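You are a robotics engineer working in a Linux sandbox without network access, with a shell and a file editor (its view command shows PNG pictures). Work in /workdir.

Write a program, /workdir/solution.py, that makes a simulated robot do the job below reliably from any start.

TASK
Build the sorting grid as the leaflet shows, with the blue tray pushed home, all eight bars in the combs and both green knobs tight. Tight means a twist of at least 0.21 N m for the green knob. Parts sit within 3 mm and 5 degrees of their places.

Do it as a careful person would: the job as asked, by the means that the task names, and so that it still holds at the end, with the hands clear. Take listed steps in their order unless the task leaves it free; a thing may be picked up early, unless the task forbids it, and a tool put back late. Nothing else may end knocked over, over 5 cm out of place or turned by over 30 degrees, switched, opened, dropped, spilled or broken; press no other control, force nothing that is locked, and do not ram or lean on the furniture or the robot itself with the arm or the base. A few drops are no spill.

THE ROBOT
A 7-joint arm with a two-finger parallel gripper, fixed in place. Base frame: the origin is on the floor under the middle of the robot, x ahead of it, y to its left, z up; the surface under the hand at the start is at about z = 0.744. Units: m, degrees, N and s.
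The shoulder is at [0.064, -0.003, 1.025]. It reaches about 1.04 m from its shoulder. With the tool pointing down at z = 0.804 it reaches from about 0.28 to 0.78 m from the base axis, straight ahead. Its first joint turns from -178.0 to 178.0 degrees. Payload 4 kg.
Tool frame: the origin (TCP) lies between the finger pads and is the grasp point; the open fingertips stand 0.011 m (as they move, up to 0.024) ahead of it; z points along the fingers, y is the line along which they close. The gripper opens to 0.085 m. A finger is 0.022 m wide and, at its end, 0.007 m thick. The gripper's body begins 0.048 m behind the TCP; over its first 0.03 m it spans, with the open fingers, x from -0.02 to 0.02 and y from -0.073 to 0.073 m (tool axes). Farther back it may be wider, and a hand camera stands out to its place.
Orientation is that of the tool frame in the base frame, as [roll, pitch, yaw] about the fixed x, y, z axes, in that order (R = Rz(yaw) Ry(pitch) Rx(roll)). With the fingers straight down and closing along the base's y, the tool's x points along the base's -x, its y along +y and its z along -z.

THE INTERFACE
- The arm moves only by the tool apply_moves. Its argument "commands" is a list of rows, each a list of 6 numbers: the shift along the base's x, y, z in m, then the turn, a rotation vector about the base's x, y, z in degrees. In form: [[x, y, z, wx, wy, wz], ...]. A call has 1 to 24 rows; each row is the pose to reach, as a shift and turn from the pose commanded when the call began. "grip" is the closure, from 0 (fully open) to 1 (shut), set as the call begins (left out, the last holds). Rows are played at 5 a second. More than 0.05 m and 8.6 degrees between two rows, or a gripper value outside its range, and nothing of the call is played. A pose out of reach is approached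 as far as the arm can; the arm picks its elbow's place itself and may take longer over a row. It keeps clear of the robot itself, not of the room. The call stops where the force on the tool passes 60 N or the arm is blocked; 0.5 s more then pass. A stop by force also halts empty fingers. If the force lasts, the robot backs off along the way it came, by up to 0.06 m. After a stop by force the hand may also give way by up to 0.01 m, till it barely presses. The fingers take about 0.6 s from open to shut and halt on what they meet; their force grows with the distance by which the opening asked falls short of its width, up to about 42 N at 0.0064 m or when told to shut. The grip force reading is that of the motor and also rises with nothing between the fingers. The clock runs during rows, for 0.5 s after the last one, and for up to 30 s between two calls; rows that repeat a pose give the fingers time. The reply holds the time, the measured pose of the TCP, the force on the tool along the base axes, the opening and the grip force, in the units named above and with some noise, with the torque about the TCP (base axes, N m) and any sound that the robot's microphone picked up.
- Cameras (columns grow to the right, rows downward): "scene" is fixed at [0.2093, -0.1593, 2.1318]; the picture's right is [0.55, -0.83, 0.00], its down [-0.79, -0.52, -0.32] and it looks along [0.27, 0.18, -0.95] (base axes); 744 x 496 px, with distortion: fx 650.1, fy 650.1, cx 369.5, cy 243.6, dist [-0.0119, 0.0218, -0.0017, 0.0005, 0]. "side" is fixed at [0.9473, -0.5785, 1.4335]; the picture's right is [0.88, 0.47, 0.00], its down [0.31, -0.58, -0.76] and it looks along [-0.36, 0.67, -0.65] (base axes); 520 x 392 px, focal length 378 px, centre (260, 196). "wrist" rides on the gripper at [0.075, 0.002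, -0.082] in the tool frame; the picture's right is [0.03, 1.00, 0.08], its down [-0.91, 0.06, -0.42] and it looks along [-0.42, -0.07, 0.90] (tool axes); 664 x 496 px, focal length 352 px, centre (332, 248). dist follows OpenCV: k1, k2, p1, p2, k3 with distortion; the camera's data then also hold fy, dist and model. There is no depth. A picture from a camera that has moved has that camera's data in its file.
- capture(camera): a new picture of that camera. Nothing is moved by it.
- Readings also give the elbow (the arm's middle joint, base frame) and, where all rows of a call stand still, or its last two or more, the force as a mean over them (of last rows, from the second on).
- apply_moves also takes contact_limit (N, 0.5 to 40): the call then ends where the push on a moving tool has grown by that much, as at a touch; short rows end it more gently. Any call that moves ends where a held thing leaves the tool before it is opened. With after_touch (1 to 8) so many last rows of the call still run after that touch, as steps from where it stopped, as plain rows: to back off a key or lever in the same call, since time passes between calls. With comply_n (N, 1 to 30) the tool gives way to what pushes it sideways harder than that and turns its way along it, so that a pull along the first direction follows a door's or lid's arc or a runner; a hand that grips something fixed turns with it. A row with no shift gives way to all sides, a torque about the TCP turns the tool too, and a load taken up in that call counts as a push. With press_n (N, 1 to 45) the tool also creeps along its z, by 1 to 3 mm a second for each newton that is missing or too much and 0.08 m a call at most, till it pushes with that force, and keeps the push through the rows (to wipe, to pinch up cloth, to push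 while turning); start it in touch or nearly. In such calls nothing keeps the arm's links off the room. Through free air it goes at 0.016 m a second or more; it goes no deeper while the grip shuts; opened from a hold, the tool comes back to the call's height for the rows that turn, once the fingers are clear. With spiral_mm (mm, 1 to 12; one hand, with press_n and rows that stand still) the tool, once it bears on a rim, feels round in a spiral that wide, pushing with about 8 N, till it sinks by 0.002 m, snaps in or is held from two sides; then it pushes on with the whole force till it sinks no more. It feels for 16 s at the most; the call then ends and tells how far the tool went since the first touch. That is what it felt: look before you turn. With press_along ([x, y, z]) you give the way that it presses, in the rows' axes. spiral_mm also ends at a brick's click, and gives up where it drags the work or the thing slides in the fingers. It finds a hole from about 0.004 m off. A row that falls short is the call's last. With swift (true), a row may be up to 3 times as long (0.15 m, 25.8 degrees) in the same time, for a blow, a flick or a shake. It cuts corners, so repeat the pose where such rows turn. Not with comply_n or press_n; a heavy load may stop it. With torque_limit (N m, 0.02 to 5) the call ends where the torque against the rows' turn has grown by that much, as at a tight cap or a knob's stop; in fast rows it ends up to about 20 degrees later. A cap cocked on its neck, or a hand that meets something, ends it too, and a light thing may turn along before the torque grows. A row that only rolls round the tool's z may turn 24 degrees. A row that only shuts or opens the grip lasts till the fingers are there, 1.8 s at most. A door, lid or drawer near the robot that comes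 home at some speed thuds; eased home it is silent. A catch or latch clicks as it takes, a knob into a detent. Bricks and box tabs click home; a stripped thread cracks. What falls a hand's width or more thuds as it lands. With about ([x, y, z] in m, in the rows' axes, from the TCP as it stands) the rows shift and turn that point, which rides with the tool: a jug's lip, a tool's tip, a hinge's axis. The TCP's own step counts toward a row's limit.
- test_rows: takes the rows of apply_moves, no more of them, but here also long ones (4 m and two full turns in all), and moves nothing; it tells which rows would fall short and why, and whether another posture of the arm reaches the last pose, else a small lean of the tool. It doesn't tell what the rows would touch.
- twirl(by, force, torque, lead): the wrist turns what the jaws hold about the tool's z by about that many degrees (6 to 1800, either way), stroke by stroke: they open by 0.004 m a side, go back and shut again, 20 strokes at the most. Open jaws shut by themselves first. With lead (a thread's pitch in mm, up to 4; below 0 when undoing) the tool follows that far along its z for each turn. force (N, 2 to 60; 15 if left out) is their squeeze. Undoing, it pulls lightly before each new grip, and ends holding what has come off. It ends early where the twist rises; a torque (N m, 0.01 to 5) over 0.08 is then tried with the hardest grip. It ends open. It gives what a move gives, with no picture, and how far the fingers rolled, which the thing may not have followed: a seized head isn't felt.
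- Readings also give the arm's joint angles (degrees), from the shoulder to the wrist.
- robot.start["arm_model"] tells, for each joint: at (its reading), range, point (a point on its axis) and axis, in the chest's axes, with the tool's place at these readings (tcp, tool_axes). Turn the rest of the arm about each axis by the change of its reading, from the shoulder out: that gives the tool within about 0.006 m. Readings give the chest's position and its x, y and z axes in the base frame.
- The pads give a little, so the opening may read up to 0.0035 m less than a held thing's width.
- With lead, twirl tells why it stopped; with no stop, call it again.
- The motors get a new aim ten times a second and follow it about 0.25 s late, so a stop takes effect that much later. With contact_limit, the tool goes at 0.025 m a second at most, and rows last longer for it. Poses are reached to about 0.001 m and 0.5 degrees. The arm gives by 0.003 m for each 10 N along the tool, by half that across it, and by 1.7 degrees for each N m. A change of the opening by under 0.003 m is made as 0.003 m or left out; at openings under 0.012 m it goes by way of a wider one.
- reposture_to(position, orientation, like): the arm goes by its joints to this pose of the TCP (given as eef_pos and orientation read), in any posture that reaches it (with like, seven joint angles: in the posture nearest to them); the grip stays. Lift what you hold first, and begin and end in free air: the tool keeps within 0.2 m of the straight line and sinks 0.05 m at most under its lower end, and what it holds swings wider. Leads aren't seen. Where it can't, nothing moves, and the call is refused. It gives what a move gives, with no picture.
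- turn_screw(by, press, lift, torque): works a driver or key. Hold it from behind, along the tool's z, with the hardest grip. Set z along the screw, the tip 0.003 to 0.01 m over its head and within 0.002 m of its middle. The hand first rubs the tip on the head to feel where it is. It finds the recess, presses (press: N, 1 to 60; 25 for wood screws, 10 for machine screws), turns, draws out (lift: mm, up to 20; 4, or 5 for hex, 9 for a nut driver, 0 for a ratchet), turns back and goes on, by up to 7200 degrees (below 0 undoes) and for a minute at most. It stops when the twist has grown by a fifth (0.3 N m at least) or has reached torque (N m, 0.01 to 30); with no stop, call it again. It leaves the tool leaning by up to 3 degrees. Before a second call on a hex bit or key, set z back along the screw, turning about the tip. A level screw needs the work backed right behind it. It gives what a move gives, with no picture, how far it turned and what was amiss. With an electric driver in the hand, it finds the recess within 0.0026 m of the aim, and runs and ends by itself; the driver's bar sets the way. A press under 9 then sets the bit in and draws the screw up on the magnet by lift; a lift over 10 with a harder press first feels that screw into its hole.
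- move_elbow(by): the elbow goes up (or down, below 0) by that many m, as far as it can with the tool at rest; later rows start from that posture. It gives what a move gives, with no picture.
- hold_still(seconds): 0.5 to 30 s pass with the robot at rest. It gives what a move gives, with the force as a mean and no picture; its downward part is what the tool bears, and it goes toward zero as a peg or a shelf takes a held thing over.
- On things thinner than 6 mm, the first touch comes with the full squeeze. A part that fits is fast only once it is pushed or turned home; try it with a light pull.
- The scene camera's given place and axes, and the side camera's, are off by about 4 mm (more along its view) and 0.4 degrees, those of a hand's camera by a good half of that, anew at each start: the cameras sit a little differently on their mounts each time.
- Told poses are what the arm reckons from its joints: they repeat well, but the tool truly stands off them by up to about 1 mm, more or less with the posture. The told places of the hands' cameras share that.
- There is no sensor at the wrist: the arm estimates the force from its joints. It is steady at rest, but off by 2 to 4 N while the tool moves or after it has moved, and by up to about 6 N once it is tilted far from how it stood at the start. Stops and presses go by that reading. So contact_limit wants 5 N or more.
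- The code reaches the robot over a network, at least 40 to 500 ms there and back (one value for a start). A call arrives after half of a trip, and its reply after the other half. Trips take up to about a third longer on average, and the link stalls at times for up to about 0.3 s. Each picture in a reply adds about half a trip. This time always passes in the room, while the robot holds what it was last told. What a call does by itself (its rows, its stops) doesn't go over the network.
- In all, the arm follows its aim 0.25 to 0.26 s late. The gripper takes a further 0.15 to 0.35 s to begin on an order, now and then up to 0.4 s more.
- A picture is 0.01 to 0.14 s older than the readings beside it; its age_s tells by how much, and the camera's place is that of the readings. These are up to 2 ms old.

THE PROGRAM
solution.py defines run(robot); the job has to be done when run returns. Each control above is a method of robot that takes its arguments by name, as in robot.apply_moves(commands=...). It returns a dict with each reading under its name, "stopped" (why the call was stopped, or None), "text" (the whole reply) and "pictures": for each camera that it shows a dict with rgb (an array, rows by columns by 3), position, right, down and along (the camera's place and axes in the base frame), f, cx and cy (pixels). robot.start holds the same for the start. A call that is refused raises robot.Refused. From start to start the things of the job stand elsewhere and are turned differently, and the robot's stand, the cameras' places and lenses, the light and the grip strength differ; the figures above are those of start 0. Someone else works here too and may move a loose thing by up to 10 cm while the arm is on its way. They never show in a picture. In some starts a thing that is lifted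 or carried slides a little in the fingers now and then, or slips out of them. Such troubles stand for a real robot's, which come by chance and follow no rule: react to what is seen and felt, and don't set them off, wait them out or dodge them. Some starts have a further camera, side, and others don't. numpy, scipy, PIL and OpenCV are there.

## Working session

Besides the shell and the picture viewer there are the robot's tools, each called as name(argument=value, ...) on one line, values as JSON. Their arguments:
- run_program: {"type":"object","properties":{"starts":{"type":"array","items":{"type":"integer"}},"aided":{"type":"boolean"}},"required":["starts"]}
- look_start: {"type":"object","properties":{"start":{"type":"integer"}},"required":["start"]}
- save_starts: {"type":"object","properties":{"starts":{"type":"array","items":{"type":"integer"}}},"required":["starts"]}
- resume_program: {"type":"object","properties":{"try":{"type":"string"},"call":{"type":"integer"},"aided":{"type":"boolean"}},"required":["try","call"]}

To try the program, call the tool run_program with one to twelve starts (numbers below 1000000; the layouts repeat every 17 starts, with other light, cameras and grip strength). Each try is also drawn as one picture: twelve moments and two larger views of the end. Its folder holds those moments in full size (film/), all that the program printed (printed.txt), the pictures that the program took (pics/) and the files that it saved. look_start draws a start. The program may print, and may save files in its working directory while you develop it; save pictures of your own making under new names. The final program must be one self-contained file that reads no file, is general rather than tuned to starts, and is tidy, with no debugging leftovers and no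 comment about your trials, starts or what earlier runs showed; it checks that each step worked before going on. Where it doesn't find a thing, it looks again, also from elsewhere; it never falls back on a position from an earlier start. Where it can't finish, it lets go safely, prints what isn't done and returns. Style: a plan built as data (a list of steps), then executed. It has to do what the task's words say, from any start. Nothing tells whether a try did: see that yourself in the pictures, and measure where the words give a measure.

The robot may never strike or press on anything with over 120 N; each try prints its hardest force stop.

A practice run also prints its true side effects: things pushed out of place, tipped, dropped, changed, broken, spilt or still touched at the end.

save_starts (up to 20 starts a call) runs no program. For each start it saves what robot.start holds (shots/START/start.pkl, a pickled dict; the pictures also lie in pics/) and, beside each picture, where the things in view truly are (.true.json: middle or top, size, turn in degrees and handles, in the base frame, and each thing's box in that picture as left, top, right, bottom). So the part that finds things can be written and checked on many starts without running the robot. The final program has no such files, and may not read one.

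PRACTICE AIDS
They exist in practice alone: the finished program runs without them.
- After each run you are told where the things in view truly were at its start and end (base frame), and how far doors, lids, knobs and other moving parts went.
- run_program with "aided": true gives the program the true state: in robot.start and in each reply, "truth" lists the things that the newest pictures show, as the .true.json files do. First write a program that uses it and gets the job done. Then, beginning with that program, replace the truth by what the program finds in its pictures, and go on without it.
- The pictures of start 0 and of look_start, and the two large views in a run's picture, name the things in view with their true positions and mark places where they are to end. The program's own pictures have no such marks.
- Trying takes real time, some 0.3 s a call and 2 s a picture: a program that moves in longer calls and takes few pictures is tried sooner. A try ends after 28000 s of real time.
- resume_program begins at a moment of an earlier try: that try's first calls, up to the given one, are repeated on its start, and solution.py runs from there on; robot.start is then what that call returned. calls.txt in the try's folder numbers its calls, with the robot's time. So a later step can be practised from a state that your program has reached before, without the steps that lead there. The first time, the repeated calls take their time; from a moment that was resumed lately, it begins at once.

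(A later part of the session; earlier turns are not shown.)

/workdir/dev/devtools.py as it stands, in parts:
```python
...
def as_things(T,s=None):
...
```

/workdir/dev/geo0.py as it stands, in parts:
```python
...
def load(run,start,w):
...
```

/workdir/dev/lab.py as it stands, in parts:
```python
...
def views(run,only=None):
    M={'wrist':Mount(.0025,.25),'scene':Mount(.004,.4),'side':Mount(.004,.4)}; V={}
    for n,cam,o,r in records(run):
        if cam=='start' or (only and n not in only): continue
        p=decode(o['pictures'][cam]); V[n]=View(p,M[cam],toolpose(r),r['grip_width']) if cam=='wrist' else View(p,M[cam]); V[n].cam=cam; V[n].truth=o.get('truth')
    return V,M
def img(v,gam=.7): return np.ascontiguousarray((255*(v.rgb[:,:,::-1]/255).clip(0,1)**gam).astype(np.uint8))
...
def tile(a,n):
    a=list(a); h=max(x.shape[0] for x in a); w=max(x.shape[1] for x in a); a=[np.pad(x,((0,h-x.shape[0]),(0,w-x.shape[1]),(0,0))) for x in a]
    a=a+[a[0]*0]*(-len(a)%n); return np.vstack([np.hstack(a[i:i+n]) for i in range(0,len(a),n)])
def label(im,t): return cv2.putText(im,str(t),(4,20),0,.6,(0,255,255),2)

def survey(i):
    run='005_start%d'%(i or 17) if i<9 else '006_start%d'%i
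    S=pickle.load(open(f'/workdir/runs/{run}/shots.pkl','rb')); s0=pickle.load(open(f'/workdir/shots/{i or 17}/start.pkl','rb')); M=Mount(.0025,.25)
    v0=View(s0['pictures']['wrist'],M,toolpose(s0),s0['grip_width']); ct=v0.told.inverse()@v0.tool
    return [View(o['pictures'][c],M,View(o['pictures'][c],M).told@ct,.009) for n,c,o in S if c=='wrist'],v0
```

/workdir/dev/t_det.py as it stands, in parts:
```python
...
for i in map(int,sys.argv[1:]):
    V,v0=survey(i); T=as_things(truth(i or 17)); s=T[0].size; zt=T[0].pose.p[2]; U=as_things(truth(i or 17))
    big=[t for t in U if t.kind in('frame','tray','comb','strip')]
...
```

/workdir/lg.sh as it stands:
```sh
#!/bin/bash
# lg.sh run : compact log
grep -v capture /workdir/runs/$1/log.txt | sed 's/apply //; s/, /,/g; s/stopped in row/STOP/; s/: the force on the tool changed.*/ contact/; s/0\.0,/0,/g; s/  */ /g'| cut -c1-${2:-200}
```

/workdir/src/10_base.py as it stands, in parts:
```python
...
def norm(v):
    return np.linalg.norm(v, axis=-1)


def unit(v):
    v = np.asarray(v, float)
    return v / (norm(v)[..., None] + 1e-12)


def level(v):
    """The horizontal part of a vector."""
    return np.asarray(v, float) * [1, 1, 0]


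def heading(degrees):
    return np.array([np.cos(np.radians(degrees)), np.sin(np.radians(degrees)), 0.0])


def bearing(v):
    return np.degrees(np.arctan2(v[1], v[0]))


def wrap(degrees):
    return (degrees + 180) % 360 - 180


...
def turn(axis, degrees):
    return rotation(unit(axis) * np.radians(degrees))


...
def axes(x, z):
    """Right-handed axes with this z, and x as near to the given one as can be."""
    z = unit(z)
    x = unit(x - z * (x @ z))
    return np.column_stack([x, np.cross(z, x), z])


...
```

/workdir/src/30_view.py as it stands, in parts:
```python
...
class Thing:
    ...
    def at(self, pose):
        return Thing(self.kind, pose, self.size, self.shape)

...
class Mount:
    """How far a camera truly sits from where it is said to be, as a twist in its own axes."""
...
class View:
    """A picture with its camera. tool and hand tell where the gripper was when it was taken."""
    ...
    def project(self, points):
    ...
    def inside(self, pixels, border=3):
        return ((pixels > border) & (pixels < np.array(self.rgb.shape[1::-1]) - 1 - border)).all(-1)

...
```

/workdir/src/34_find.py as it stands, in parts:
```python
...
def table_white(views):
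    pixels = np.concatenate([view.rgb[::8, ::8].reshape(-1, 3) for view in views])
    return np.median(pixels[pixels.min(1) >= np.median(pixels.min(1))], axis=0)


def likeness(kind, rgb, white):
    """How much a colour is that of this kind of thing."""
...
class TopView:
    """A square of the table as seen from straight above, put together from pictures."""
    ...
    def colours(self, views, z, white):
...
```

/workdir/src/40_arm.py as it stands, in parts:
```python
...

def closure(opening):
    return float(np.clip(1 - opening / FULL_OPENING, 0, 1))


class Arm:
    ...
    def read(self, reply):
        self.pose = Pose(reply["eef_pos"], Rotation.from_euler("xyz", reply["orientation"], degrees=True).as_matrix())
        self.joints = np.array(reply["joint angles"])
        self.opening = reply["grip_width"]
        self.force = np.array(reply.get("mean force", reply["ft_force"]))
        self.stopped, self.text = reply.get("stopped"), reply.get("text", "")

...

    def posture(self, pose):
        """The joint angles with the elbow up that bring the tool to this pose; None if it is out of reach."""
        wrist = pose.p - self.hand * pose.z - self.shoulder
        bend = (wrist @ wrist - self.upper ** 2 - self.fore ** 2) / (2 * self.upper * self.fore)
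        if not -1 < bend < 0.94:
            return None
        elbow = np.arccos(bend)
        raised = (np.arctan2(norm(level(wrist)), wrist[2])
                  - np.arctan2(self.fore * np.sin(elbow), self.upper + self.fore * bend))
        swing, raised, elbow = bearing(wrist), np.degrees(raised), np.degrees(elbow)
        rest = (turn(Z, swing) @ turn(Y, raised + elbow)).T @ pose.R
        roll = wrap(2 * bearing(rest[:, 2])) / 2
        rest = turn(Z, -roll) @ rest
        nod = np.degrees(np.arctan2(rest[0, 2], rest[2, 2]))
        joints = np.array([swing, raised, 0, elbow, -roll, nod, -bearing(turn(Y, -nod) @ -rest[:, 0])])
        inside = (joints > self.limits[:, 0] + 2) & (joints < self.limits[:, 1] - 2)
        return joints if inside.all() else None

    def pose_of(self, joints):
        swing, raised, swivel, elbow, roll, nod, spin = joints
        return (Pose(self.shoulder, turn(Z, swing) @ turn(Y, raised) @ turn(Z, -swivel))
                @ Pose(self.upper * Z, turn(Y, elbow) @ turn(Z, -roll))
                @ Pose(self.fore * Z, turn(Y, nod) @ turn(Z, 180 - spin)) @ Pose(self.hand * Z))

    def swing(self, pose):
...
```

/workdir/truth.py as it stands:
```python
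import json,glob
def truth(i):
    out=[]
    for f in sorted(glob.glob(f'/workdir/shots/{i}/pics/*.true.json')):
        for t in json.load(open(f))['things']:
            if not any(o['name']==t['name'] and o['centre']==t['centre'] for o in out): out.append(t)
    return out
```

run_program(starts=[34,35,36,37,38,39,40,41,42], aided=true)

```text
start 34: the program crashed; ended at 33 s after 28 calls; force stops 0; side effects: none; picture: runs/012_start34/film.png
truly, at the start (base frame, m): brown grid frame middle [0.624, 0.186, 0.783], turned -52.0 degrees; blue catch tray middle [0.507, 0.076, 0.761], turned 45.0 degrees; black comb middle [0.299, 0.202, 0.76], turned -147.0 degrees; yellow clamp strip middle [0.356, 0.243, 0.764], turned 11.0 degrees; grid bar middle [0.471, 0.294, 0.754], turned 102.0 degrees; grid bar middle [0.299, 0.397, 0.75], turned 26.0 degrees; grid bar middle [0.386, 0.385, 0.754], turned 40.0 degrees; grid bar middle [0.584, 0.501, 0.75], turned -104.0 degrees; black comb middle [0.643, -0.151, 0.76], turned 41.0 degrees; yellow clamp strip middle [0.672, -0.098, 0.764], turned 35.0 degrees; grid bar middle [0.752, 0.105, 0.75], turned 30.0 degrees; grid bar middle [0.774, -0.256, 0.75], turned -143.0 degrees; grid bar middle [0.799, -0.134, 0.75], turned -55.0 degrees; grid bar middle [0.91, 0.041, 0.75], turned 121.0 degrees; green knob middle [0.38, 0.12, 0.754], turned -79.0 degrees; green knob middle [0.543, -0.064, 0.754], turned -128.0 degrees
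truly, at the end (base frame, m): brown grid frame middle [0.624, 0.186, 0.783], turned -52.0 degrees; blue catch tray middle [0.507, 0.076, 0.761], turned 45.0 degrees; black comb middle [0.299, 0.202, 0.76], turned -147.0 degrees; yellow clamp strip middle [0.356, 0.243, 0.764], turned 11.0 degrees; grid bar middle [0.471, 0.294, 0.754], turned 102.0 degrees; grid bar middle [0.299, 0.397, 0.75], turned 26.0 degrees; grid bar middle [0.386, 0.385, 0.754], turned 40.0 degrees; grid bar middle [0.584, 0.501, 0.75], turned -104.0 degrees; black comb middle [0.643, -0.151, 0.76], turned 41.0 degrees; yellow clamp strip middle [0.672, -0.098, 0.764], turned 35.0 degrees; grid bar middle [0.752, 0.105, 0.75], turned 30.0 degrees; grid bar middle [0.774, -0.256, 0.75], turned -143.0 degrees; grid bar middle [0.799, -0.134, 0.75], turned -55.0 degrees; grid bar middle [0.91, 0.041, 0.75], turned 121.0 degrees; green knob middle [0.38, 0.12, 0.754], turned -79.0 degrees; green knob middle [0.543, -0.064, 0.754], turned -128.0 degrees
Traceback (most recent call last):
  File "solution.py", line 723, in call
    self.read(getattr(self.robot, control)(**arguments))
              ~~~~~~~~~~~~~~~~~~~~~~~~~~~~^^^^^^^^^^^^^
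  File "solution.py", line 801, in f
    try: o=getattr(s.r,name)(**k)
           ~~~~~~~~~~~~~~~~~^^^^^
Refused: it found no way there; nothing moved

During handling of the above exception, another exception occurred:

Traceback (most recent call last):
  File "solution.py", line 876, in run
    for o in offs: a.swing(post(az+o,r,.46,lean)); e.pic()
                   ~~~~~~~^^^^^^^^^^^^^^^^^^^^^^^
  File "solution.py", line 760, in swing
    self.call("reposture_to", pose, position=pose.p.tolist(), like=joints.tolist(),
    ~~~~~~~~~^^^^^^^^^^^^^^^^^^^^^^^^^^^^^^^^^^^^^^^^^^^^^^^^^^^^^^^^^^^^^^^^^^^^^^
  File "solution.py", line 725, in call
    raise Trouble(f"{control} was refused: {refusal}")
<run_path>.Trouble: reposture_to was refused: it found no way there; nothing moved

start 35: the program ran to its end; ended at 74 s after 47 calls; force stops 0; side effects: none; picture: runs/012_start35/film.png
truly, at the start (base frame, m): brown grid frame middle [0.539, 0.348, 0.79], turned -40.0 degrees; blue catch tray middle [0.424, 0.19, 0.765], turned 56.0 degrees; black comb middle [0.237, 0.287, 0.764], turned -116.0 degrees; yellow clamp strip middle [0.26, 0.383, 0.768], turned 42.0 degrees; grid bar middle [0.308, 0.586, 0.752], turned 61.0 degrees; grid bar middle [0.407, 0.475, 0.769], turned 128.0 degrees; grid bar middle [0.488, 0.562, 0.752], turned -37.0 degrees; grid bar middle [0.414, 0.553, 0.769], turned 141.0 degrees; black comb middle [0.703, -0.072, 0.763], turned 57.0 degrees; yellow clamp strip middle [0.649, 0.094, 0.768], turned 44.0 degrees; grid bar middle [0.819, 0.135, 0.752], turned 42.0 degrees; grid bar middle [0.625, 0.168, 0.756], turned 176.0 degrees; grid bar middle [0.74, 0.245, 0.769], turned 140.0 degrees; grid bar middle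 [0.769, 0.279, 0.769], turned 140.0 degrees; green knob middle [0.135, 0.396, 0.765], turned -123.0 degrees; green knob middle [0.584, 0.075, 0.765], turned -25.0 degrees
truly, at the end (base frame, m): brown grid frame middle [0.539, 0.348, 0.79], turned -40.0 degrees; blue catch tray middle [0.424, 0.19, 0.765], turned 56.0 degrees; black comb middle [0.237, 0.287, 0.764], turned -116.0 degrees; yellow clamp strip middle [0.26, 0.383, 0.768], turned 42.0 degrees; grid bar middle [0.308, 0.586, 0.752], turned 61.0 degrees; grid bar middle [0.407, 0.475, 0.769], turned 128.0 degrees; grid bar middle [0.488, 0.562, 0.752], turned -37.0 degrees; grid bar middle [0.414, 0.553, 0.769], turned 141.0 degrees; black comb middle [0.703, -0.072, 0.763], turned 57.0 degrees; yellow clamp strip middle [0.649, 0.094, 0.768], turned 44.0 degrees; grid bar middle [0.819, 0.135, 0.752], turned 42.0 degrees; grid bar middle [0.625, 0.168, 0.756], turned 176.0 degrees; grid bar middle [0.74, 0.245, 0.769], turned 140.0 degrees; grid bar middle [0.769, 0.279, 0.769], turned 140.0 degrees; green knob middle [0.135, 0.396, 0.765], turned -123.0 degrees; green knob middle [0.584, 0.075, 0.765], turned -25.0 degrees

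start 36: the program ran to its end; ended at 84 s after 47 calls; force stops 0; side effects: none; picture: runs/012_start36/film.png
truly, at the start (base frame, m): brown grid frame middle [0.49, -0.116, 0.776], turned -86.0 degrees; blue catch tray middle [0.305, -0.13, 0.753], turned -2.0 degrees; black comb middle [0.293, 0.072, 0.752], turned 179.0 degrees; yellow clamp strip middle [0.374, 0.072, 0.755], turned -16.0 degrees; grid bar middle [0.252, 0.148, 0.741], turned 89.0 degrees; grid bar middle [0.464, -0.418, 0.757], turned 104.0 degrees; grid bar middle [0.505, -0.408, 0.757], turned 104.0 degrees; grid bar middle [0.546, -0.398, 0.757], turned 104.0 degrees; black comb middle [0.233, -0.398, 0.752], turned 9.0 degrees; yellow clamp strip middle [0.341, -0.381, 0.755], turned -150.0 degrees; grid bar middle [0.458, 0.144, 0.757], turned 69.0 degrees; grid bar middle [0.498, 0.129, 0.757], turned 69.0 degrees; grid bar middle [0.525, -0.296, 0.741], turned 1.0 degrees; grid bar middle [0.526, -0.254, 0.741], turned -9.0 degrees; green knob middle [0.437, 0.228, 0.745], turned -65.0 degrees; green knob middle [0.211, -0.564, 0.745], turned 86.0 degrees
truly, at the end (base frame, m): brown grid frame middle [0.49, -0.116, 0.776], turned -86.0 degrees; blue catch tray middle [0.305, -0.13, 0.753], turned -2.0 degrees; black comb middle [0.293, 0.072, 0.752], turned 179.0 degrees; yellow clamp strip middle [0.374, 0.072, 0.755], turned -16.0 degrees; grid bar middle [0.252, 0.148, 0.741], turned 89.0 degrees; grid bar middle [0.464, -0.418, 0.757], turned 104.0 degrees; grid bar middle [0.505, -0.408, 0.757], turned 104.0 degrees; grid bar middle [0.546, -0.398, 0.757], turned 104.0 degrees; black comb middle [0.233, -0.398, 0.752], turned 9.0 degrees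; yellow clamp strip middle [0.341, -0.381, 0.755], turned -150.0 degrees; grid bar middle [0.458, 0.144, 0.757], turned 69.0 degrees; grid bar middle [0.498, 0.129, 0.757], turned 69.0 degrees; grid bar middle [0.525, -0.296, 0.741], turned 1.0 degrees; grid bar middle [0.526, -0.254, 0.741], turned -9.0 degrees; green knob middle [0.437, 0.228, 0.745], turned -65.0 degrees; green knob middle [0.211, -0.564, 0.745], turned 86.0 degrees

start 37: the program crashed; ended at 31 s after 28 calls; force stops 0; side effects: none; picture: runs/012_start37/film.png
truly, at the start (base frame, m): brown grid frame middle [0.568, 0.313, 0.787], turned -44.0 degrees; blue catch tray middle [0.425, 0.153, 0.765], turned -123.0 degrees; black comb middle [0.195, 0.298, 0.756], turned -140.0 degrees; yellow clamp strip middle [0.287, 0.371, 0.768], turned 61.0 degrees; grid bar middle [0.689, 0.117, 0.769], turned 139.0 degrees; grid bar middle [0.716, 0.148, 0.769], turned 139.0 degrees; grid bar middle [0.743, 0.179, 0.769], turned 139.0 degrees; grid bar middle [0.367, 0.43, 0.753], turned 132.0 degrees; black comb middle [0.631, -0.126, 0.762], turned 4.0 degrees; yellow clamp strip middle [0.619, 0.07, 0.768], turned 32.0 degrees; grid bar middle [0.386, 0.515, 0.769], turned 127.0 degrees; grid bar middle [0.419, 0.539, 0.769], turned 127.0 degrees; grid bar middle [0.552, -0.003, 0.761], turned 154.0 degrees; grid bar middle [0.688, 0.06, 0.753], turned 138.0 degrees; green knob middle [0.226, 0.459, 0.765], turned -118.0 degrees; green knob middle [0.531, -0.07, 0.757], turned -47.0 degrees
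truly, at the end (base frame, m): brown grid frame middle [0.568, 0.313, 0.787], turned -44.0 degrees; blue catch tray middle [0.425, 0.153, 0.765], turned -123.0 degrees; black comb middle [0.195, 0.298, 0.756], turned -140.0 degrees; yellow clamp strip middle [0.287, 0.371, 0.768], turned 61.0 degrees; grid bar middle [0.689, 0.117, 0.769], turned 139.0 degrees; grid bar middle [0.716, 0.148, 0.769], turned 139.0 degrees; grid bar middle [0.743, 0.179, 0.769], turned 139.0 degrees; grid bar middle [0.367, 0.43, 0.753], turned 132.0 degrees; black comb middle [0.631, -0.126, 0.762], turned 4.0 degrees; yellow clamp strip middle [0.619, 0.07, 0.768], turned 32.0 degrees; grid bar middle [0.386, 0.515, 0.769], turned 127.0 degrees; grid bar middle [0.419, 0.539, 0.769], turned 127.0 degrees; grid bar middle [0.552, -0.003, 0.761], turned 154.0 degrees; grid bar middle [0.688, 0.06, 0.753], turned 138.0 degrees; green knob middle [0.226, 0.459, 0.765], turned -118.0 degrees; green knob middle [0.531, -0.07, 0.757], turned -47.0 degrees
Traceback (most recent call last):
  File "solution.py", line 723, in call
    self.read(getattr(self.robot, control)(**arguments))
              ~~~~~~~~~~~~~~~~~~~~~~~~~~~~^^^^^^^^^^^^^
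  File "solution.py", line 801, in f
    try: o=getattr(s.r,name)(**k)
           ~~~~~~~~~~~~~~~~~^^^^^
Refused: it found no way there; nothing moved

During handling of the above exception, another exception occurred:

Traceback (most recent call last):
  File "solution.py", line 876, in run
    for o in offs: a.swing(post(az+o,r,.46,lean)); e.pic()
                   ~~~~~~~^^^^^^^^^^^^^^^^^^^^^^^
  File "solution.py", line 760, in swing
    self.call("reposture_to", pose, position=pose.p.tolist(), like=joints.tolist(),
    ~~~~~~~~~^^^^^^^^^^^^^^^^^^^^^^^^^^^^^^^^^^^^^^^^^^^^^^^^^^^^^^^^^^^^^^^^^^^^^^
  File "solution.py", line 725, in call
    raise Trouble(f"{control} was refused: {refusal}")
<run_path>.Trouble: reposture_to was refused: it found no way there; nothing moved

start 38: the program ran to its end; ended at 72 s after 47 calls; force stops 0; side effects: none; picture: runs/012_start38/film.png
truly, at the start (base frame, m): brown grid frame middle [0.611, 0.267, 0.784], turned 139.0 degrees; blue catch tray middle [0.477, 0.11, 0.76], turned 39.0 degrees; black comb middle [0.268, 0.254, 0.758], turned -134.0 degrees; yellow clamp strip middle [0.328, 0.31, 0.762], turned -131.0 degrees; grid bar middle [0.305, 0.44, 0.747], turned 118.0 degrees; grid bar middle [0.438, 0.265, 0.747], turned -133.0 degrees; grid bar middle [0.458, 0.433, 0.764], turned -17.0 degrees; grid bar middle [0.486, 0.554, 0.747], turned 132.0 degrees; black comb middle [0.572, -0.053, 0.758], turned -134.0 degrees; yellow clamp strip middle [0.659, 0.014, 0.762], turned 13.0 degrees; grid bar middle [0.906, 0.131, 0.747], turned -51.0 degrees; grid bar middle [0.81, -0.087, 0.749], turned -55.0 degrees; grid bar middle [0.79, 0.122, 0.764], turned 118.0 degrees; grid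 bar middle [0.752, 0.057, 0.763], turned 123.0 degrees; green knob middle [0.231, 0.354, 0.76], turned -136.0 degrees; green knob middle [0.675, -0.139, 0.76], turned 81.0 degrees
truly, at the end (base frame, m): brown grid frame middle [0.611, 0.267, 0.784], turned 139.0 degrees; blue catch tray middle [0.477, 0.11, 0.76], turned 39.0 degrees; black comb middle [0.268, 0.254, 0.758], turned -134.0 degrees; yellow clamp strip middle [0.328, 0.31, 0.762], turned -131.0 degrees; grid bar middle [0.305, 0.44, 0.747], turned 118.0 degrees; grid bar middle [0.438, 0.265, 0.747], turned -133.0 degrees; grid bar middle [0.458, 0.433, 0.764], turned -17.0 degrees; grid bar middle [0.486, 0.554, 0.747], turned 132.0 degrees; black comb middle [0.572, -0.053, 0.758], turned -134.0 degrees; yellow clamp strip middle [0.659, 0.014, 0.762], turned 13.0 degrees; grid bar middle [0.906, 0.131, 0.747], turned -51.0 degrees; grid bar middle [0.81, -0.087, 0.749], turned -55.0 degrees; grid bar middle [0.79, 0.122, 0.764], turned 118.0 degrees; grid bar middle [0.752, 0.057, 0.763], turned 123.0 degrees; green knob middle [0.231, 0.354, 0.76], turned -136.0 degrees; green knob middle [0.675, -0.139, 0.76], turned 81.0 degrees

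start 39: the program ran to its end; ended at 81 s after 47 calls; force stops 0; side effects: none; picture: runs/012_start39/film.png
truly, at the start (base frame, m): brown grid frame middle [0.52, -0.097, 0.79], turned -96.0 degrees; blue catch tray middle [0.337, -0.117, 0.765], turned 3.0 degrees; black comb middle [0.271, 0.183, 0.763], turned -174.0 degrees; yellow clamp strip middle [0.367, 0.151, 0.766], turned 9.0 degrees; grid bar middle [0.474, -0.314, 0.769], turned 95.0 degrees; grid bar middle [0.517, -0.31, 0.769], turned -85.0 degrees; grid bar middle [0.531, 0.252, 0.752], turned 11.0 degrees; grid bar middle [0.633, 0.165, 0.757], turned -169.0 degrees; black comb middle [0.294, -0.307, 0.763], turned -165.0 degrees; yellow clamp strip middle [0.379, -0.342, 0.766], turned 22.0 degrees; grid bar middle [0.547, -0.446, 0.752], turned 13.0 degrees; grid bar middle [0.503, 0.145, 0.769], turned 91.0 degrees; grid bar middle [0.371, -0.46, 0.759], turned 150.0 degrees; grid bar middle [0.656, -0.263, 0.752], turned 89.0 degrees; green knob middle [0.338, 0.023, 0.757], turned -177.0 degrees; green knob middle [0.301, -0.543, 0.757], turned 81.0 degrees
truly, at the end (base frame, m): brown grid frame middle [0.52, -0.097, 0.79], turned -96.0 degrees; blue catch tray middle [0.337, -0.117, 0.765], turned 3.0 degrees; black comb middle [0.271, 0.183, 0.763], turned -174.0 degrees; yellow clamp strip middle [0.367, 0.151, 0.766], turned 9.0 degrees; grid bar middle [0.474, -0.314, 0.769], turned 95.0 degrees; grid bar middle [0.517, -0.31, 0.769], turned -85.0 degrees; grid bar middle [0.531, 0.252, 0.752], turned 11.0 degrees; grid bar middle [0.633, 0.165, 0.757], turned -169.0 degrees; black comb middle [0.294, -0.307, 0.763], turned -165.0 degrees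; yellow clamp strip middle [0.379, -0.342, 0.766], turned 22.0 degrees; grid bar middle [0.547, -0.446, 0.752], turned 13.0 degrees; grid bar middle [0.503, 0.145, 0.769], turned 91.0 degrees; grid bar middle [0.371, -0.46, 0.759], turned 150.0 degrees; grid bar middle [0.656, -0.263, 0.752], turned 89.0 degrees; green knob middle [0.338, 0.023, 0.757], turned -177.0 degrees; green knob middle [0.301, -0.543, 0.757], turned 81.0 degrees

start 40: the program ran to its end; ended at 91 s after 47 calls; force stops 0; side effects: none; picture: runs/012_start40/film.png
truly, at the start (base frame, m): brown grid frame middle [0.491, -0.26, 0.785], turned -179.0 degrees; blue catch tray middle [0.298, -0.284, 0.763], turned 1.0 degrees; black comb middle [0.273, -0.091, 0.763], turned 152.0 degrees; yellow clamp strip middle [0.365, -0.098, 0.767], turned 129.0 degrees; grid bar middle [0.449, -0.084, 0.767], turned 87.0 degrees; grid bar middle [0.439, 0.024, 0.757], turned -12.0 degrees; grid bar middle [0.529, -0.089, 0.767], turned 87.0 degrees; grid bar middle [0.607, -0.087, 0.751], turned -90.0 degrees; black comb middle [0.244, -0.482, 0.763], turned 169.0 degrees; yellow clamp strip middle [0.354, -0.493, 0.767], turned 168.0 degrees; grid bar middle [0.453, -0.663, 0.751], turned 92.0 degrees; grid bar middle [0.323, -0.711, 0.754], turned -27.0 degrees; grid bar middle [0.462, -0.532, 0.757], turned 151.0 degrees; grid bar middle [0.602, -0.569, 0.755], turned -4.0 degrees; green knob middle [0.265, -0.005, 0.764], turned -103.0 degrees; green knob middle [0.467, -0.421, 0.756], turned -130.0 degrees
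truly, at the end (base frame, m): brown grid frame middle [0.491, -0.26, 0.785], turned -179.0 degrees; blue catch tray middle [0.298, -0.284, 0.763], turned 1.0 degrees; black comb middle [0.273, -0.091, 0.763], turned 152.0 degrees; yellow clamp strip middle [0.365, -0.098, 0.767], turned 129.0 degrees; grid bar middle [0.449, -0.084, 0.767], turned 87.0 degrees; grid bar middle [0.439, 0.024, 0.757], turned -12.0 degrees; grid bar middle [0.529, -0.089, 0.767], turned 87.0 degrees; grid bar middle [0.607, -0.087, 0.751], turned -90.0 degrees; black comb middle [0.244, -0.482, 0.763], turned 169.0 degrees; yellow clamp strip middle [0.354, -0.493, 0.767], turned 168.0 degrees; grid bar middle [0.453, -0.663, 0.751], turned 92.0 degrees; grid bar middle [0.323, -0.711, 0.754], turned -27.0 degrees; grid bar middle [0.462, -0.532, 0.757], turned 151.0 degrees; grid bar middle [0.602, -0.569, 0.755], turned -4.0 degrees; green knob middle [0.265, -0.005, 0.764], turned -103.0 degrees; green knob middle [0.467, -0.421, 0.756], turned -130.0 degrees

start 41: the program ran to its end; ended at 77 s after 47 calls; force stops 0; side effects: none; picture: runs/012_start41/film.png
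truly, at the start (base frame, m): brown grid frame middle [0.586, 0.407, 0.781], turned -51.0 degrees; blue catch tray middle [0.413, 0.273, 0.759], turned 74.0 degrees; black comb middle [0.715, 0.197, 0.759], turned -125.0 degrees; yellow clamp strip middle [0.772, 0.254, 0.763], turned 76.0 degrees; grid bar middle [0.373, 0.484, 0.763], turned -56.0 degrees; grid bar middle [0.145, 0.558, 0.748], turned -115.0 degrees; grid bar middle [0.438, 0.528, 0.763], turned -56.0 degrees; grid bar middle [0.266, 0.566, 0.748], turned 43.0 degrees; black comb middle [0.653, -0.038, 0.755], turned 19.0 degrees; yellow clamp strip middle [0.6, 0.131, 0.763], turned 50.0 degrees; grid bar middle [0.215, 0.377, 0.763], turned 133.0 degrees; grid bar middle [0.22, 0.429, 0.762], turned -50.0 degrees; grid bar middle [0.626, 0.199, 0.748], turned -53.0 degrees; grid bar middle [0.301, 0.456, 0.763], turned 133.0 degrees; green knob middle [0.136, 0.456, 0.752], turned 128.0 degrees; green knob middle [0.691, 0.087, 0.76], turned 21.0 degrees
truly, at the end (base frame, m): brown grid frame middle [0.586, 0.407, 0.781], turned -51.0 degrees; blue catch tray middle [0.413, 0.273, 0.759], turned 74.0 degrees; black comb middle [0.715, 0.197, 0.759], turned -125.0 degrees; yellow clamp strip middle [0.772, 0.254, 0.763], turned 76.0 degrees; grid bar middle [0.373, 0.484, 0.763], turned -56.0 degrees; grid bar middle [0.145, 0.558, 0.748], turned -115.0 degrees; grid bar middle [0.438, 0.528, 0.763], turned -56.0 degrees; grid bar middle [0.266, 0.566, 0.748], turned 43.0 degrees; black comb middle [0.653, -0.038, 0.755], turned 19.0 degrees; yellow clamp strip middle [0.6, 0.131, 0.763], turned 50.0 degrees; grid bar middle [0.215, 0.377, 0.763], turned 133.0 degrees; grid bar middle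 [0.22, 0.429, 0.762], turned -50.0 degrees; grid bar middle [0.626, 0.199, 0.748], turned -53.0 degrees; grid bar middle [0.301, 0.456, 0.763], turned 133.0 degrees; green knob middle [0.136, 0.456, 0.752], turned 128.0 degrees; green knob middle [0.691, 0.087, 0.76], turned 21.0 degrees

start 42: the program crashed; ended at 14 s after 12 calls; force stops 0; side effects: none; picture: runs/012_start42/film.png
truly, at the start (base frame, m): brown grid frame middle [0.261, 0.506, 0.772], turned 165.0 degrees; blue catch tray middle [0.265, 0.318, 0.75], turned 77.0 degrees; black comb middle [0.085, 0.274, 0.749], turned -69.0 degrees; yellow clamp strip middle [0.056, 0.371, 0.754], turned 133.0 degrees; grid bar middle [0.049, 0.453, 0.753], turned -9.0 degrees; grid bar middle [0.03, 0.495, 0.753], turned 171.0 degrees; grid bar middle [0.068, 0.547, 0.753], turned -11.0 degrees; grid bar middle [-0.035, 0.613, 0.738], turned -175.0 degrees; black comb middle [0.564, 0.246, 0.749], turned -85.0 degrees; yellow clamp strip middle [0.503, 0.337, 0.754], turned -76.0 degrees; grid bar middle [0.406, 0.496, 0.738], turned -95.0 degrees; grid bar middle [0.686, 0.263, 0.738], turned -108.0 degrees; grid bar middle [0.625, 0.537, 0.738], turned -111.0 degrees; grid bar middle [0.655, 0.375, 0.738], turned 179.0 degrees; green knob middle [-0.068, 0.334, 0.751], turned -103.0 degrees; green knob middle [0.476, 0.269, 0.751], turned 98.0 degrees
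truly, at the end (base frame, m): brown grid frame middle [0.261, 0.506, 0.772], turned 165.0 degrees; blue catch tray middle [0.265, 0.318, 0.75], turned 77.0 degrees; black comb middle [0.085, 0.274, 0.749], turned -69.0 degrees; yellow clamp strip middle [0.056, 0.371, 0.754], turned 133.0 degrees; grid bar middle [0.049, 0.453, 0.753], turned -9.0 degrees; grid bar middle [0.03, 0.495, 0.753], turned 171.0 degrees; grid bar middle [0.068, 0.547, 0.753], turned -11.0 degrees; grid bar middle [-0.035, 0.613, 0.738], turned -175.0 degrees; black comb middle [0.564, 0.246, 0.749], turned -85.0 degrees; yellow clamp strip middle [0.503, 0.337, 0.754], turned -76.0 degrees; grid bar middle [0.406, 0.496, 0.738], turned -95.0 degrees; grid bar middle [0.686, 0.263, 0.738], turned -108.0 degrees; grid bar middle [0.625, 0.537, 0.738], turned -111.0 degrees; grid bar middle [0.655, 0.375, 0.738], turned 179.0 degrees; green knob middle [-0.068, 0.334, 0.751], turned -103.0 degrees; green knob middle [0.476, 0.269, 0.751], turned 98.0 degrees
Traceback (most recent call last):
  File "solution.py", line 723, in call
    self.read(getattr(self.robot, control)(**arguments))
              ~~~~~~~~~~~~~~~~~~~~~~~~~~~~^^^^^^^^^^^^^
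  File "solution.py", line 801, in f
    try: o=getattr(s.r,name)(**k)
           ~~~~~~~~~~~~~~~~~^^^^^
Refused: it found no way there; nothing moved

During handling of the above exception, another exception occurred:

Traceback (most recent call last):
  File "solution.py", line 876, in run
    for o in offs: a.swing(post(az+o,r,.46,lean)); e.pic()
                   ~~~~~~~^^^^^^^^^^^^^^^^^^^^^^^
  File "solution.py", line 760, in swing
    self.call("reposture_to", pose, position=pose.p.tolist(), like=joints.tolist(),
    ~~~~~~~~~^^^^^^^^^^^^^^^^^^^^^^^^^^^^^^^^^^^^^^^^^^^^^^^^^^^^^^^^^^^^^^^^^^^^^^
  File "solution.py", line 725, in call
    raise Trouble(f"{control} was refused: {refusal}")
<run_path>.Trouble: reposture_to was refused: it found no way there; nothing moved
```

```bash
cd /workdir && for s in 34 37 42; do ./lg.sh 012_start$s | tail -3; done; ./lg.sh 012_start35 | sed -n '4,14p'; python -c "
import cv2,numpy as np,glob
a=[cv2.resize(cv2.imread(f),(620,413)) for f in ['shots/8/pics/'+[x for x in sorted(__import__('os').listdir('shots/8/pics')) if x.endswith('scene.png')][0], sorted(glob.glob('runs/012_start42/film/*'))[-1]]]
cv2.imwrite('v/a.png',np.hstack(a))"
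```

```text
 # 24 repos t30/27 [ 311.3 82.1 1104.4] F [-1.2 0. 0.9] w85.2 [ 18 -14 1 108 0 76 1] 
 # 26 repos t32/29 [ 318.4 -55. 1104.1] F [-0.4 0. 0.9] w85.2 [-12 -14 1 109 0 76 1] 
 # 28 reposture_to REFUSED it found no way there; nothing moved
 # 24 repos t28/26 [ 287.1 140.4 1105.8] F [-1. -1.6 0.4] w85.1 [ 31 -14 0 108 0 76 1] 
 # 26 repos t30/28 [ 326.9 7.7 1106. ] F [ 0.7 -0.8 0.1] w85.1 [ 2 -14 1 108 0 76 1] 
 # 28 reposture_to REFUSED it found no way there; nothing moved
 # 8 repos t12/11 [ 305.4 629.8 1089.7] F [-1. -0.2 -1.4] w85.3 [69 30 0 66 0 54 0] 
 # 10 repos t14/12 [ 98.8 675. 1089.4] F [-2.2 -0.1 -2.5] w85.3 [86 30 -2 66 2 54 -1] 
 # 12 reposture_to REFUSED it found no way there; nothing moved
 # 8 repos t12/10 [ 600.2 396.6 1085.7] F [ 0.9 -0.2 0.2] w85.2 [35 29 -2 68 2 53 -1] 
 # 10 repos t14/12 [ 452.1 543.4 1086.1] F [-0.2 0.4 -1.7] w85.2 [54 29 0 68 1 53 -1] 
 # 12 repos t16/14 [ 265.1 637.4 1086. ] F [ 0.6 1.8 -1. ] w85.2 [72 29 0 68 0 53 0] 
 # 14 repos t18/16 [ 57.1 669.4 1086.1] F [0.4 2. 1.8] w85.2 [89 29 -1 68 1 53 -1] 
 # 16 repos t21/18 [ 130.5 465.6 1092. ] F [ 0.3 0.3 -0.4] w85.2 [80 8 -1 93 0 60 -1] 
 # 18 repos t24/21 [ 354.5 367.4 1093.2] F [ 0.6 1. -0.1] w85.2 [54 7 3 93 0 59 0] 
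 # 20 repos t27/24 [ 29.6 260.7 1103.4] F [ 0.5 1.1 -0.9] w85.2 [ 96 -14 0 109 0 76 0] 
 # 22 repos t29/26 [ 164.9 241.1 1103.3] F [ 0. 1.5 -1.2] w85.2 [ 64 -14 -1 109 -1 76 0] 
 # 24 repos t32/29 [ 271.3 156.1 1103. ] F [ 0.5 1.8 -1.1] w85.2 [ 36 -14 0 109 0 76 0] 
 # 26 repos t34/31 [ 321.4 29.5 1103.1] F [-0.4 1.8 -0.1] w85.2 [ 6 -14 0 109 0 76 0] 
 # 28 repos t36/33 [ 301.6 -105.4 1103. ] F [ 1.1 0.7 -0.1] w85.2 [-22 -14 1 109 0 76 0] 
```

View /workdir/v/a.png

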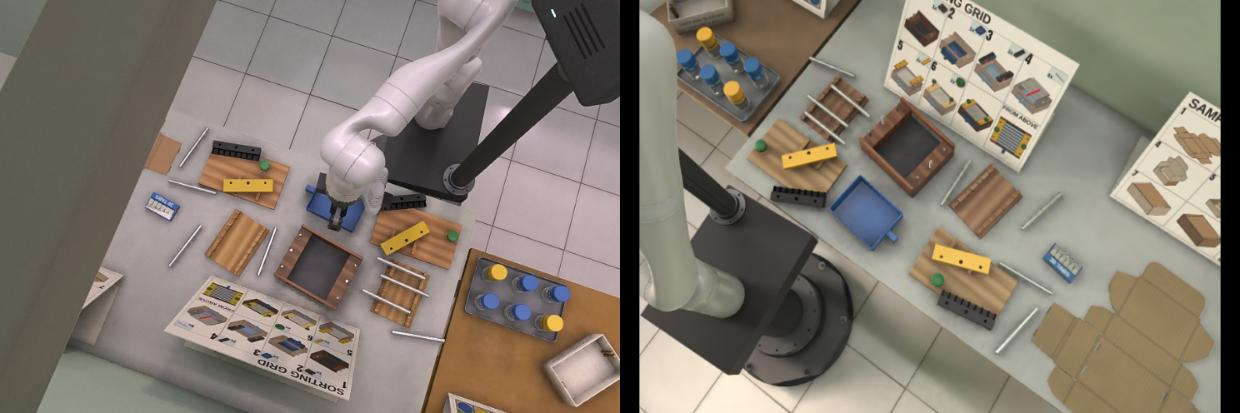

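```bash
cd /workdir && cat > /tmp/a.py <<'EOF'
exec(open('/workdir/dev/lab.py').read())
def V(i,c='scene'): return View(pickle.load(open(f'shots/{i}/start.pkl','rb'))['pictures'][c],Mount(1,1))
def ray(v,px): return v.pose.p,unit(v.pose.R@np.r_[(np.array(px)-v.centre)/v.focal,1])
v=V(8); print(v.pose.p)
for n,px in (('mast',(457,182)),('c1',(383,168)),('c2',(468,205)),('c3',(490,86)),('base',(428,115))):
    o,d=ray(v,np.array(px)*1.2); print(n,[(o+d*(z-o[2])/d[2]).round(3).tolist() for z in (.74,)])
ims=[]
for i in range(20):
    for c in ('scene','side'):
        try: v=V(i,c)
        except KeyError: continue
        n=v.inside(v.project(np.array([[-.03,.19,z] for z in np.arange(.74,1.7,.1)]))).sum()
        ims.append((n,i,c,v))
ims.sort(key=lambda x:-x[0]); out=[]
for n,i,c,v in ims[:6]:
    im=img(v)
    for z in np.arange(.74,1.8,.1): cv2.circle(im,tuple(v.project(np.array([-.04,.2,z])).astype(int)),3,(0,0,255),-1)
    out.append(label(cv2.resize(im,(465,310)),(i,c)))
cv2.imwrite('v/a.png',tile(out,3))
EOF
python /tmp/a.py
```

```text
[0.25 0.66 2.19]
mast [[-0.05, 0.176, 0.74]]
c1 [[0.159, 0.189, 0.74]]
c2 [[-0.092, 0.233, 0.74]]
c3 [[-0.087, -0.133, 0.74]]
base [[0.069, 0.001, 0.74]]
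```

View /workdir/v/a.png

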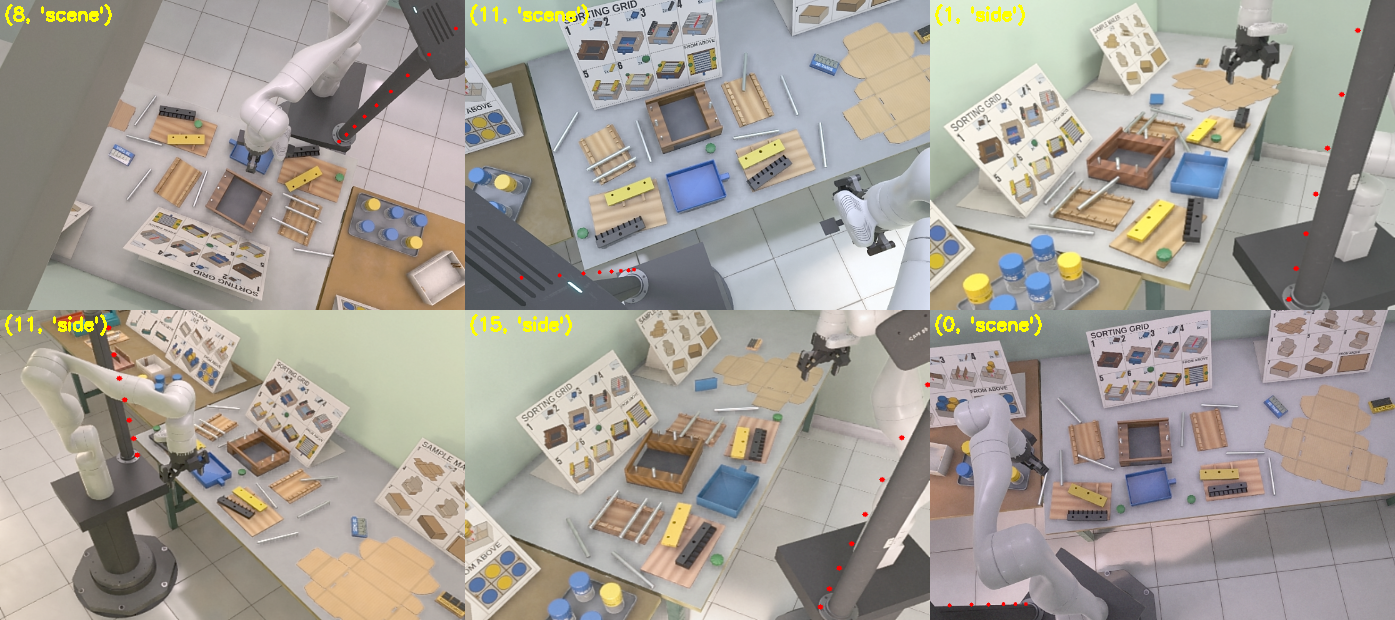

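```bash
cd /workdir
python - <<'EOF'
s=open('/workdir/src/40_arm.py').read()
a=s.index("    def posture("); b=s.index("    def pose_of(")
s=s[:a]+'''    def posture(self, pose):
        """Joint angles for this pose, with the elbow as high as the mast allows; None if it is out of reach."""
        wrist = pose.p - self.hand * pose.z
        way = wrist - self.shoulder
        bend = (way @ way - self.upper ** 2 - self.fore ** 2) / (2 * self.upper * self.fore)
        if not np.cos(np.radians(self.limits[3, 1] - 1.5)) < bend < 0.95:
            return None
        if min(from_mast(wrist, pose.p) - 0.08, from_mast(wrist, pose @ (0.09, 0, -0.09)) - 0.035) < 0:
            return None
        along = (self.upper ** 2 - self.fore ** 2 + way @ way) / (2 * norm(way))
        up = axes(Z, way)[:, 0] * np.sqrt(self.upper ** 2 - along ** 2)
        for aside in (0, 15, -15, 30, -30, 50, -50):
            elbow = self.shoulder + along * unit(way) + turn(way, aside) @ up
            if min(from_mast(self.shoulder, elbow), from_mast(elbow, wrist)) < 0.075:
                continue
            swing, raised, chain = pointing(turn(Z, bearing(way)), elbow - self.shoulder)
            swivel, bent, chain = pointing(chain, wrist - elbow)
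            roll, nod, chain = pointing(chain, pose.z)
            joints = np.array([wrap(swing + bearing(way)), raised, -swivel, bent, -roll, nod, -bearing(-pose.x @ chain)])
            if ((joints > self.limits[:, 0] + 1) & (joints < self.limits[:, 1] - 1)).all() and abs(joints[6]) < 170:
                return joints
        return None

'''+s[b:]
s=s.replace('''def closure(''','''MAST, MAST_RADIUS = np.array([-0.05, 0.175, 0]), 0.027      # the upright on the robot's own stand


def from_mast(a, b):
    """How far the line from a to b stays from the mast."""
    a, way = level(a), level(b - a)
    return norm(a + way * np.clip((MAST - a) @ way / (way @ way + 1e-12), 0, 1) - MAST) - MAST_RADIUS


def pointing(chain, direction):
    """The turn about z (the lesser of the two) and then about y that points z this way, and the axes after them."""
    local = direction @ chain
    about_z = wrap(2 * bearing(local)) / 2
    about_y = np.degrees(np.arctan2(local @ heading(about_z), local[2]))
    return about_z, about_y, chain @ turn(Z, about_z) @ turn(Y, about_y)


def closure(''')
open('/workdir/src/40_arm.py','w').write(s)
s=open('/workdir/dev/lab.py').read()
s+='''
def dataset(i):
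    """i<17: old survey, else new"""
    if i<17:
        V,v0=survey(i); return V,v0,as_things(truth(i or 17))
    V,M=views(sorted(glob.glob('/workdir/runs/*_start%d'%i))[0].split('/')[-1]); V=list(V.values())[1:]
    v0=copy.copy(V[0]); v0.rgb=np.mean([v.rgb for v in V],0); v0.sway=np.zeros(6)
    return V,v0,as_things(truth(i%17))
'''
open('/workdir/dev/lab.py','w').write(s)
s=open('/workdir/dev/t_det.py').read()
s=s.replace("V,v0=survey(i); T=as_things(truth(i or 17)); s=T[0].size; zt=T[0].pose.p[2]; U=as_things(truth(i or 17))","V,v0,T=dataset(i); s=T[0].size; zt=T[0].pose.p[2]; U=[t.at(t.pose) for t in T]")
open('/workdir/dev/t_det.py','w').write(s)
EOF
cat > par.sh <<'EOF'
#!/bin/bash
# par.sh script ids... : two processes
export OMP_NUM_THREADS=1 OPENBLAS_NUM_THREADS=1; s=$1; shift; a=("$@"); h=$(( (${#a[@]}+1)/2 ))
python $s ${a[@]:0:h} > /tmp/o1 2>&1 & python $s ${a[@]:h} > /tmp/o2 2>&1; wait; cat /tmp/o1 /tmp/o2
EOF
chmod +x par.sh; ./par.sh dev/t_det.py 34 35 36 37 38 39 40 41
cat > /tmp/a.py <<'EOF'
exec(open('/workdir/dev/lab.py').read())
ims=[]
for i in (0,7,10,11,14,15,34,41):
    V,v0,T=dataset(i); w=table_white(V); A=TopView(T[0].pose.p,.175); c=A.colours(V[:10 if i<17 else 1],T[0].pose.p[2]+.048,w)
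    ims.append(np.vstack([c[:,:,::-1],np.dstack([likeness('frame',c,w)*255]*3)]).astype(np.uint8))
cv2.imwrite('v/a.png',tile(ims,8))
EOF
python /tmp/a.py
```

```text
34 fr 0.00/0.55 e25 | tr 0.87/0.25 e1 | co 0.87/0.53 e3 | st 0.83/0.31 e2 | kn 0.93/0.51 e3 | ba 0.71/0.71 e5 | ra 0.94 0.89 0.70 0.61 | bo 0.68 0.64 0.59 0.59 5s
35 fr 0.69/0.43 e4 | tr 0.83/0.29 e3 | co 0.87/0.57 e2 | st 0.88/0.30 e1 | kn 0.90/0.26 e2 | ba 0.68/0.72 e5 | ra 0.76 0.75 0.68 0.58 | bo 0.70 0.64 0.57 0.56 6s
36 fr 0.00/0.53 e44 | tr 0.82/0.28 e3 | co 0.65/0.62 e3 | st 0.89/0.28 e1 | kn 0.89/0.00 e2 | ba 0.74/0.81 e3 | ra 0.74 0.69 0.64 0.62 | bo 0.73 0.66 0.65 0.57 5s
37 fr 0.00/0.52 e39 | tr 0.00/0.84 e28 | co 0.71/0.57 e3 | st 0.86/0.30 e1 | kn 0.00/0.57 e483 | ba 0.68/0.72 e7 | ra 0.79 0.75 0.69 0.67 | bo 0.87 0.80 0.58 0.57 4s
38 fr 0.00/0.53 e28 | tr 0.82/0.30 e3 | co 0.79/0.53 e2 | st 0.56/0.27 e2 | kn 0.91/0.00 e1 | ba 0.81/0.71 e7 | ra 0.84 0.77 0.63 0.60 | bo 0.69 0.64 0.56 0.55 6s
39 fr 0.00/0.55 e35 | tr 0.83/0.34 e1 | co 0.87/0.50 e2 | st 0.90/0.28 e1 | kn 0.91/0.00 e2 | ba 0.80/0.74 e4 | ra 0.79 0.78 0.68 0.67 | bo 0.82 0.71 0.68 0.60 5s
40 fr 0.54/0.48 e5 | tr 0.87/0.30 e2 | co 0.88/0.57 e2 | st 0.90/0.30 e1 | kn 0.83/0.00 e0 | ba 0.73/0.83 e15 | ra 0.87 0.72 0.71 0.61 | bo 0.74 0.62 0.57 0.56 5s
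41 fr 0.58/0.57 e18 | tr 0.82/0.34 e2 | co 0.87/0.56 e2 | st 0.89/0.33 e1 | kn 0.92/0.34 e1 | ba 0.61/0.64 e6 | ra 0.79 0.72 0.67 0.65 | bo 0.74 0.61 0.57 0.56 6s
```

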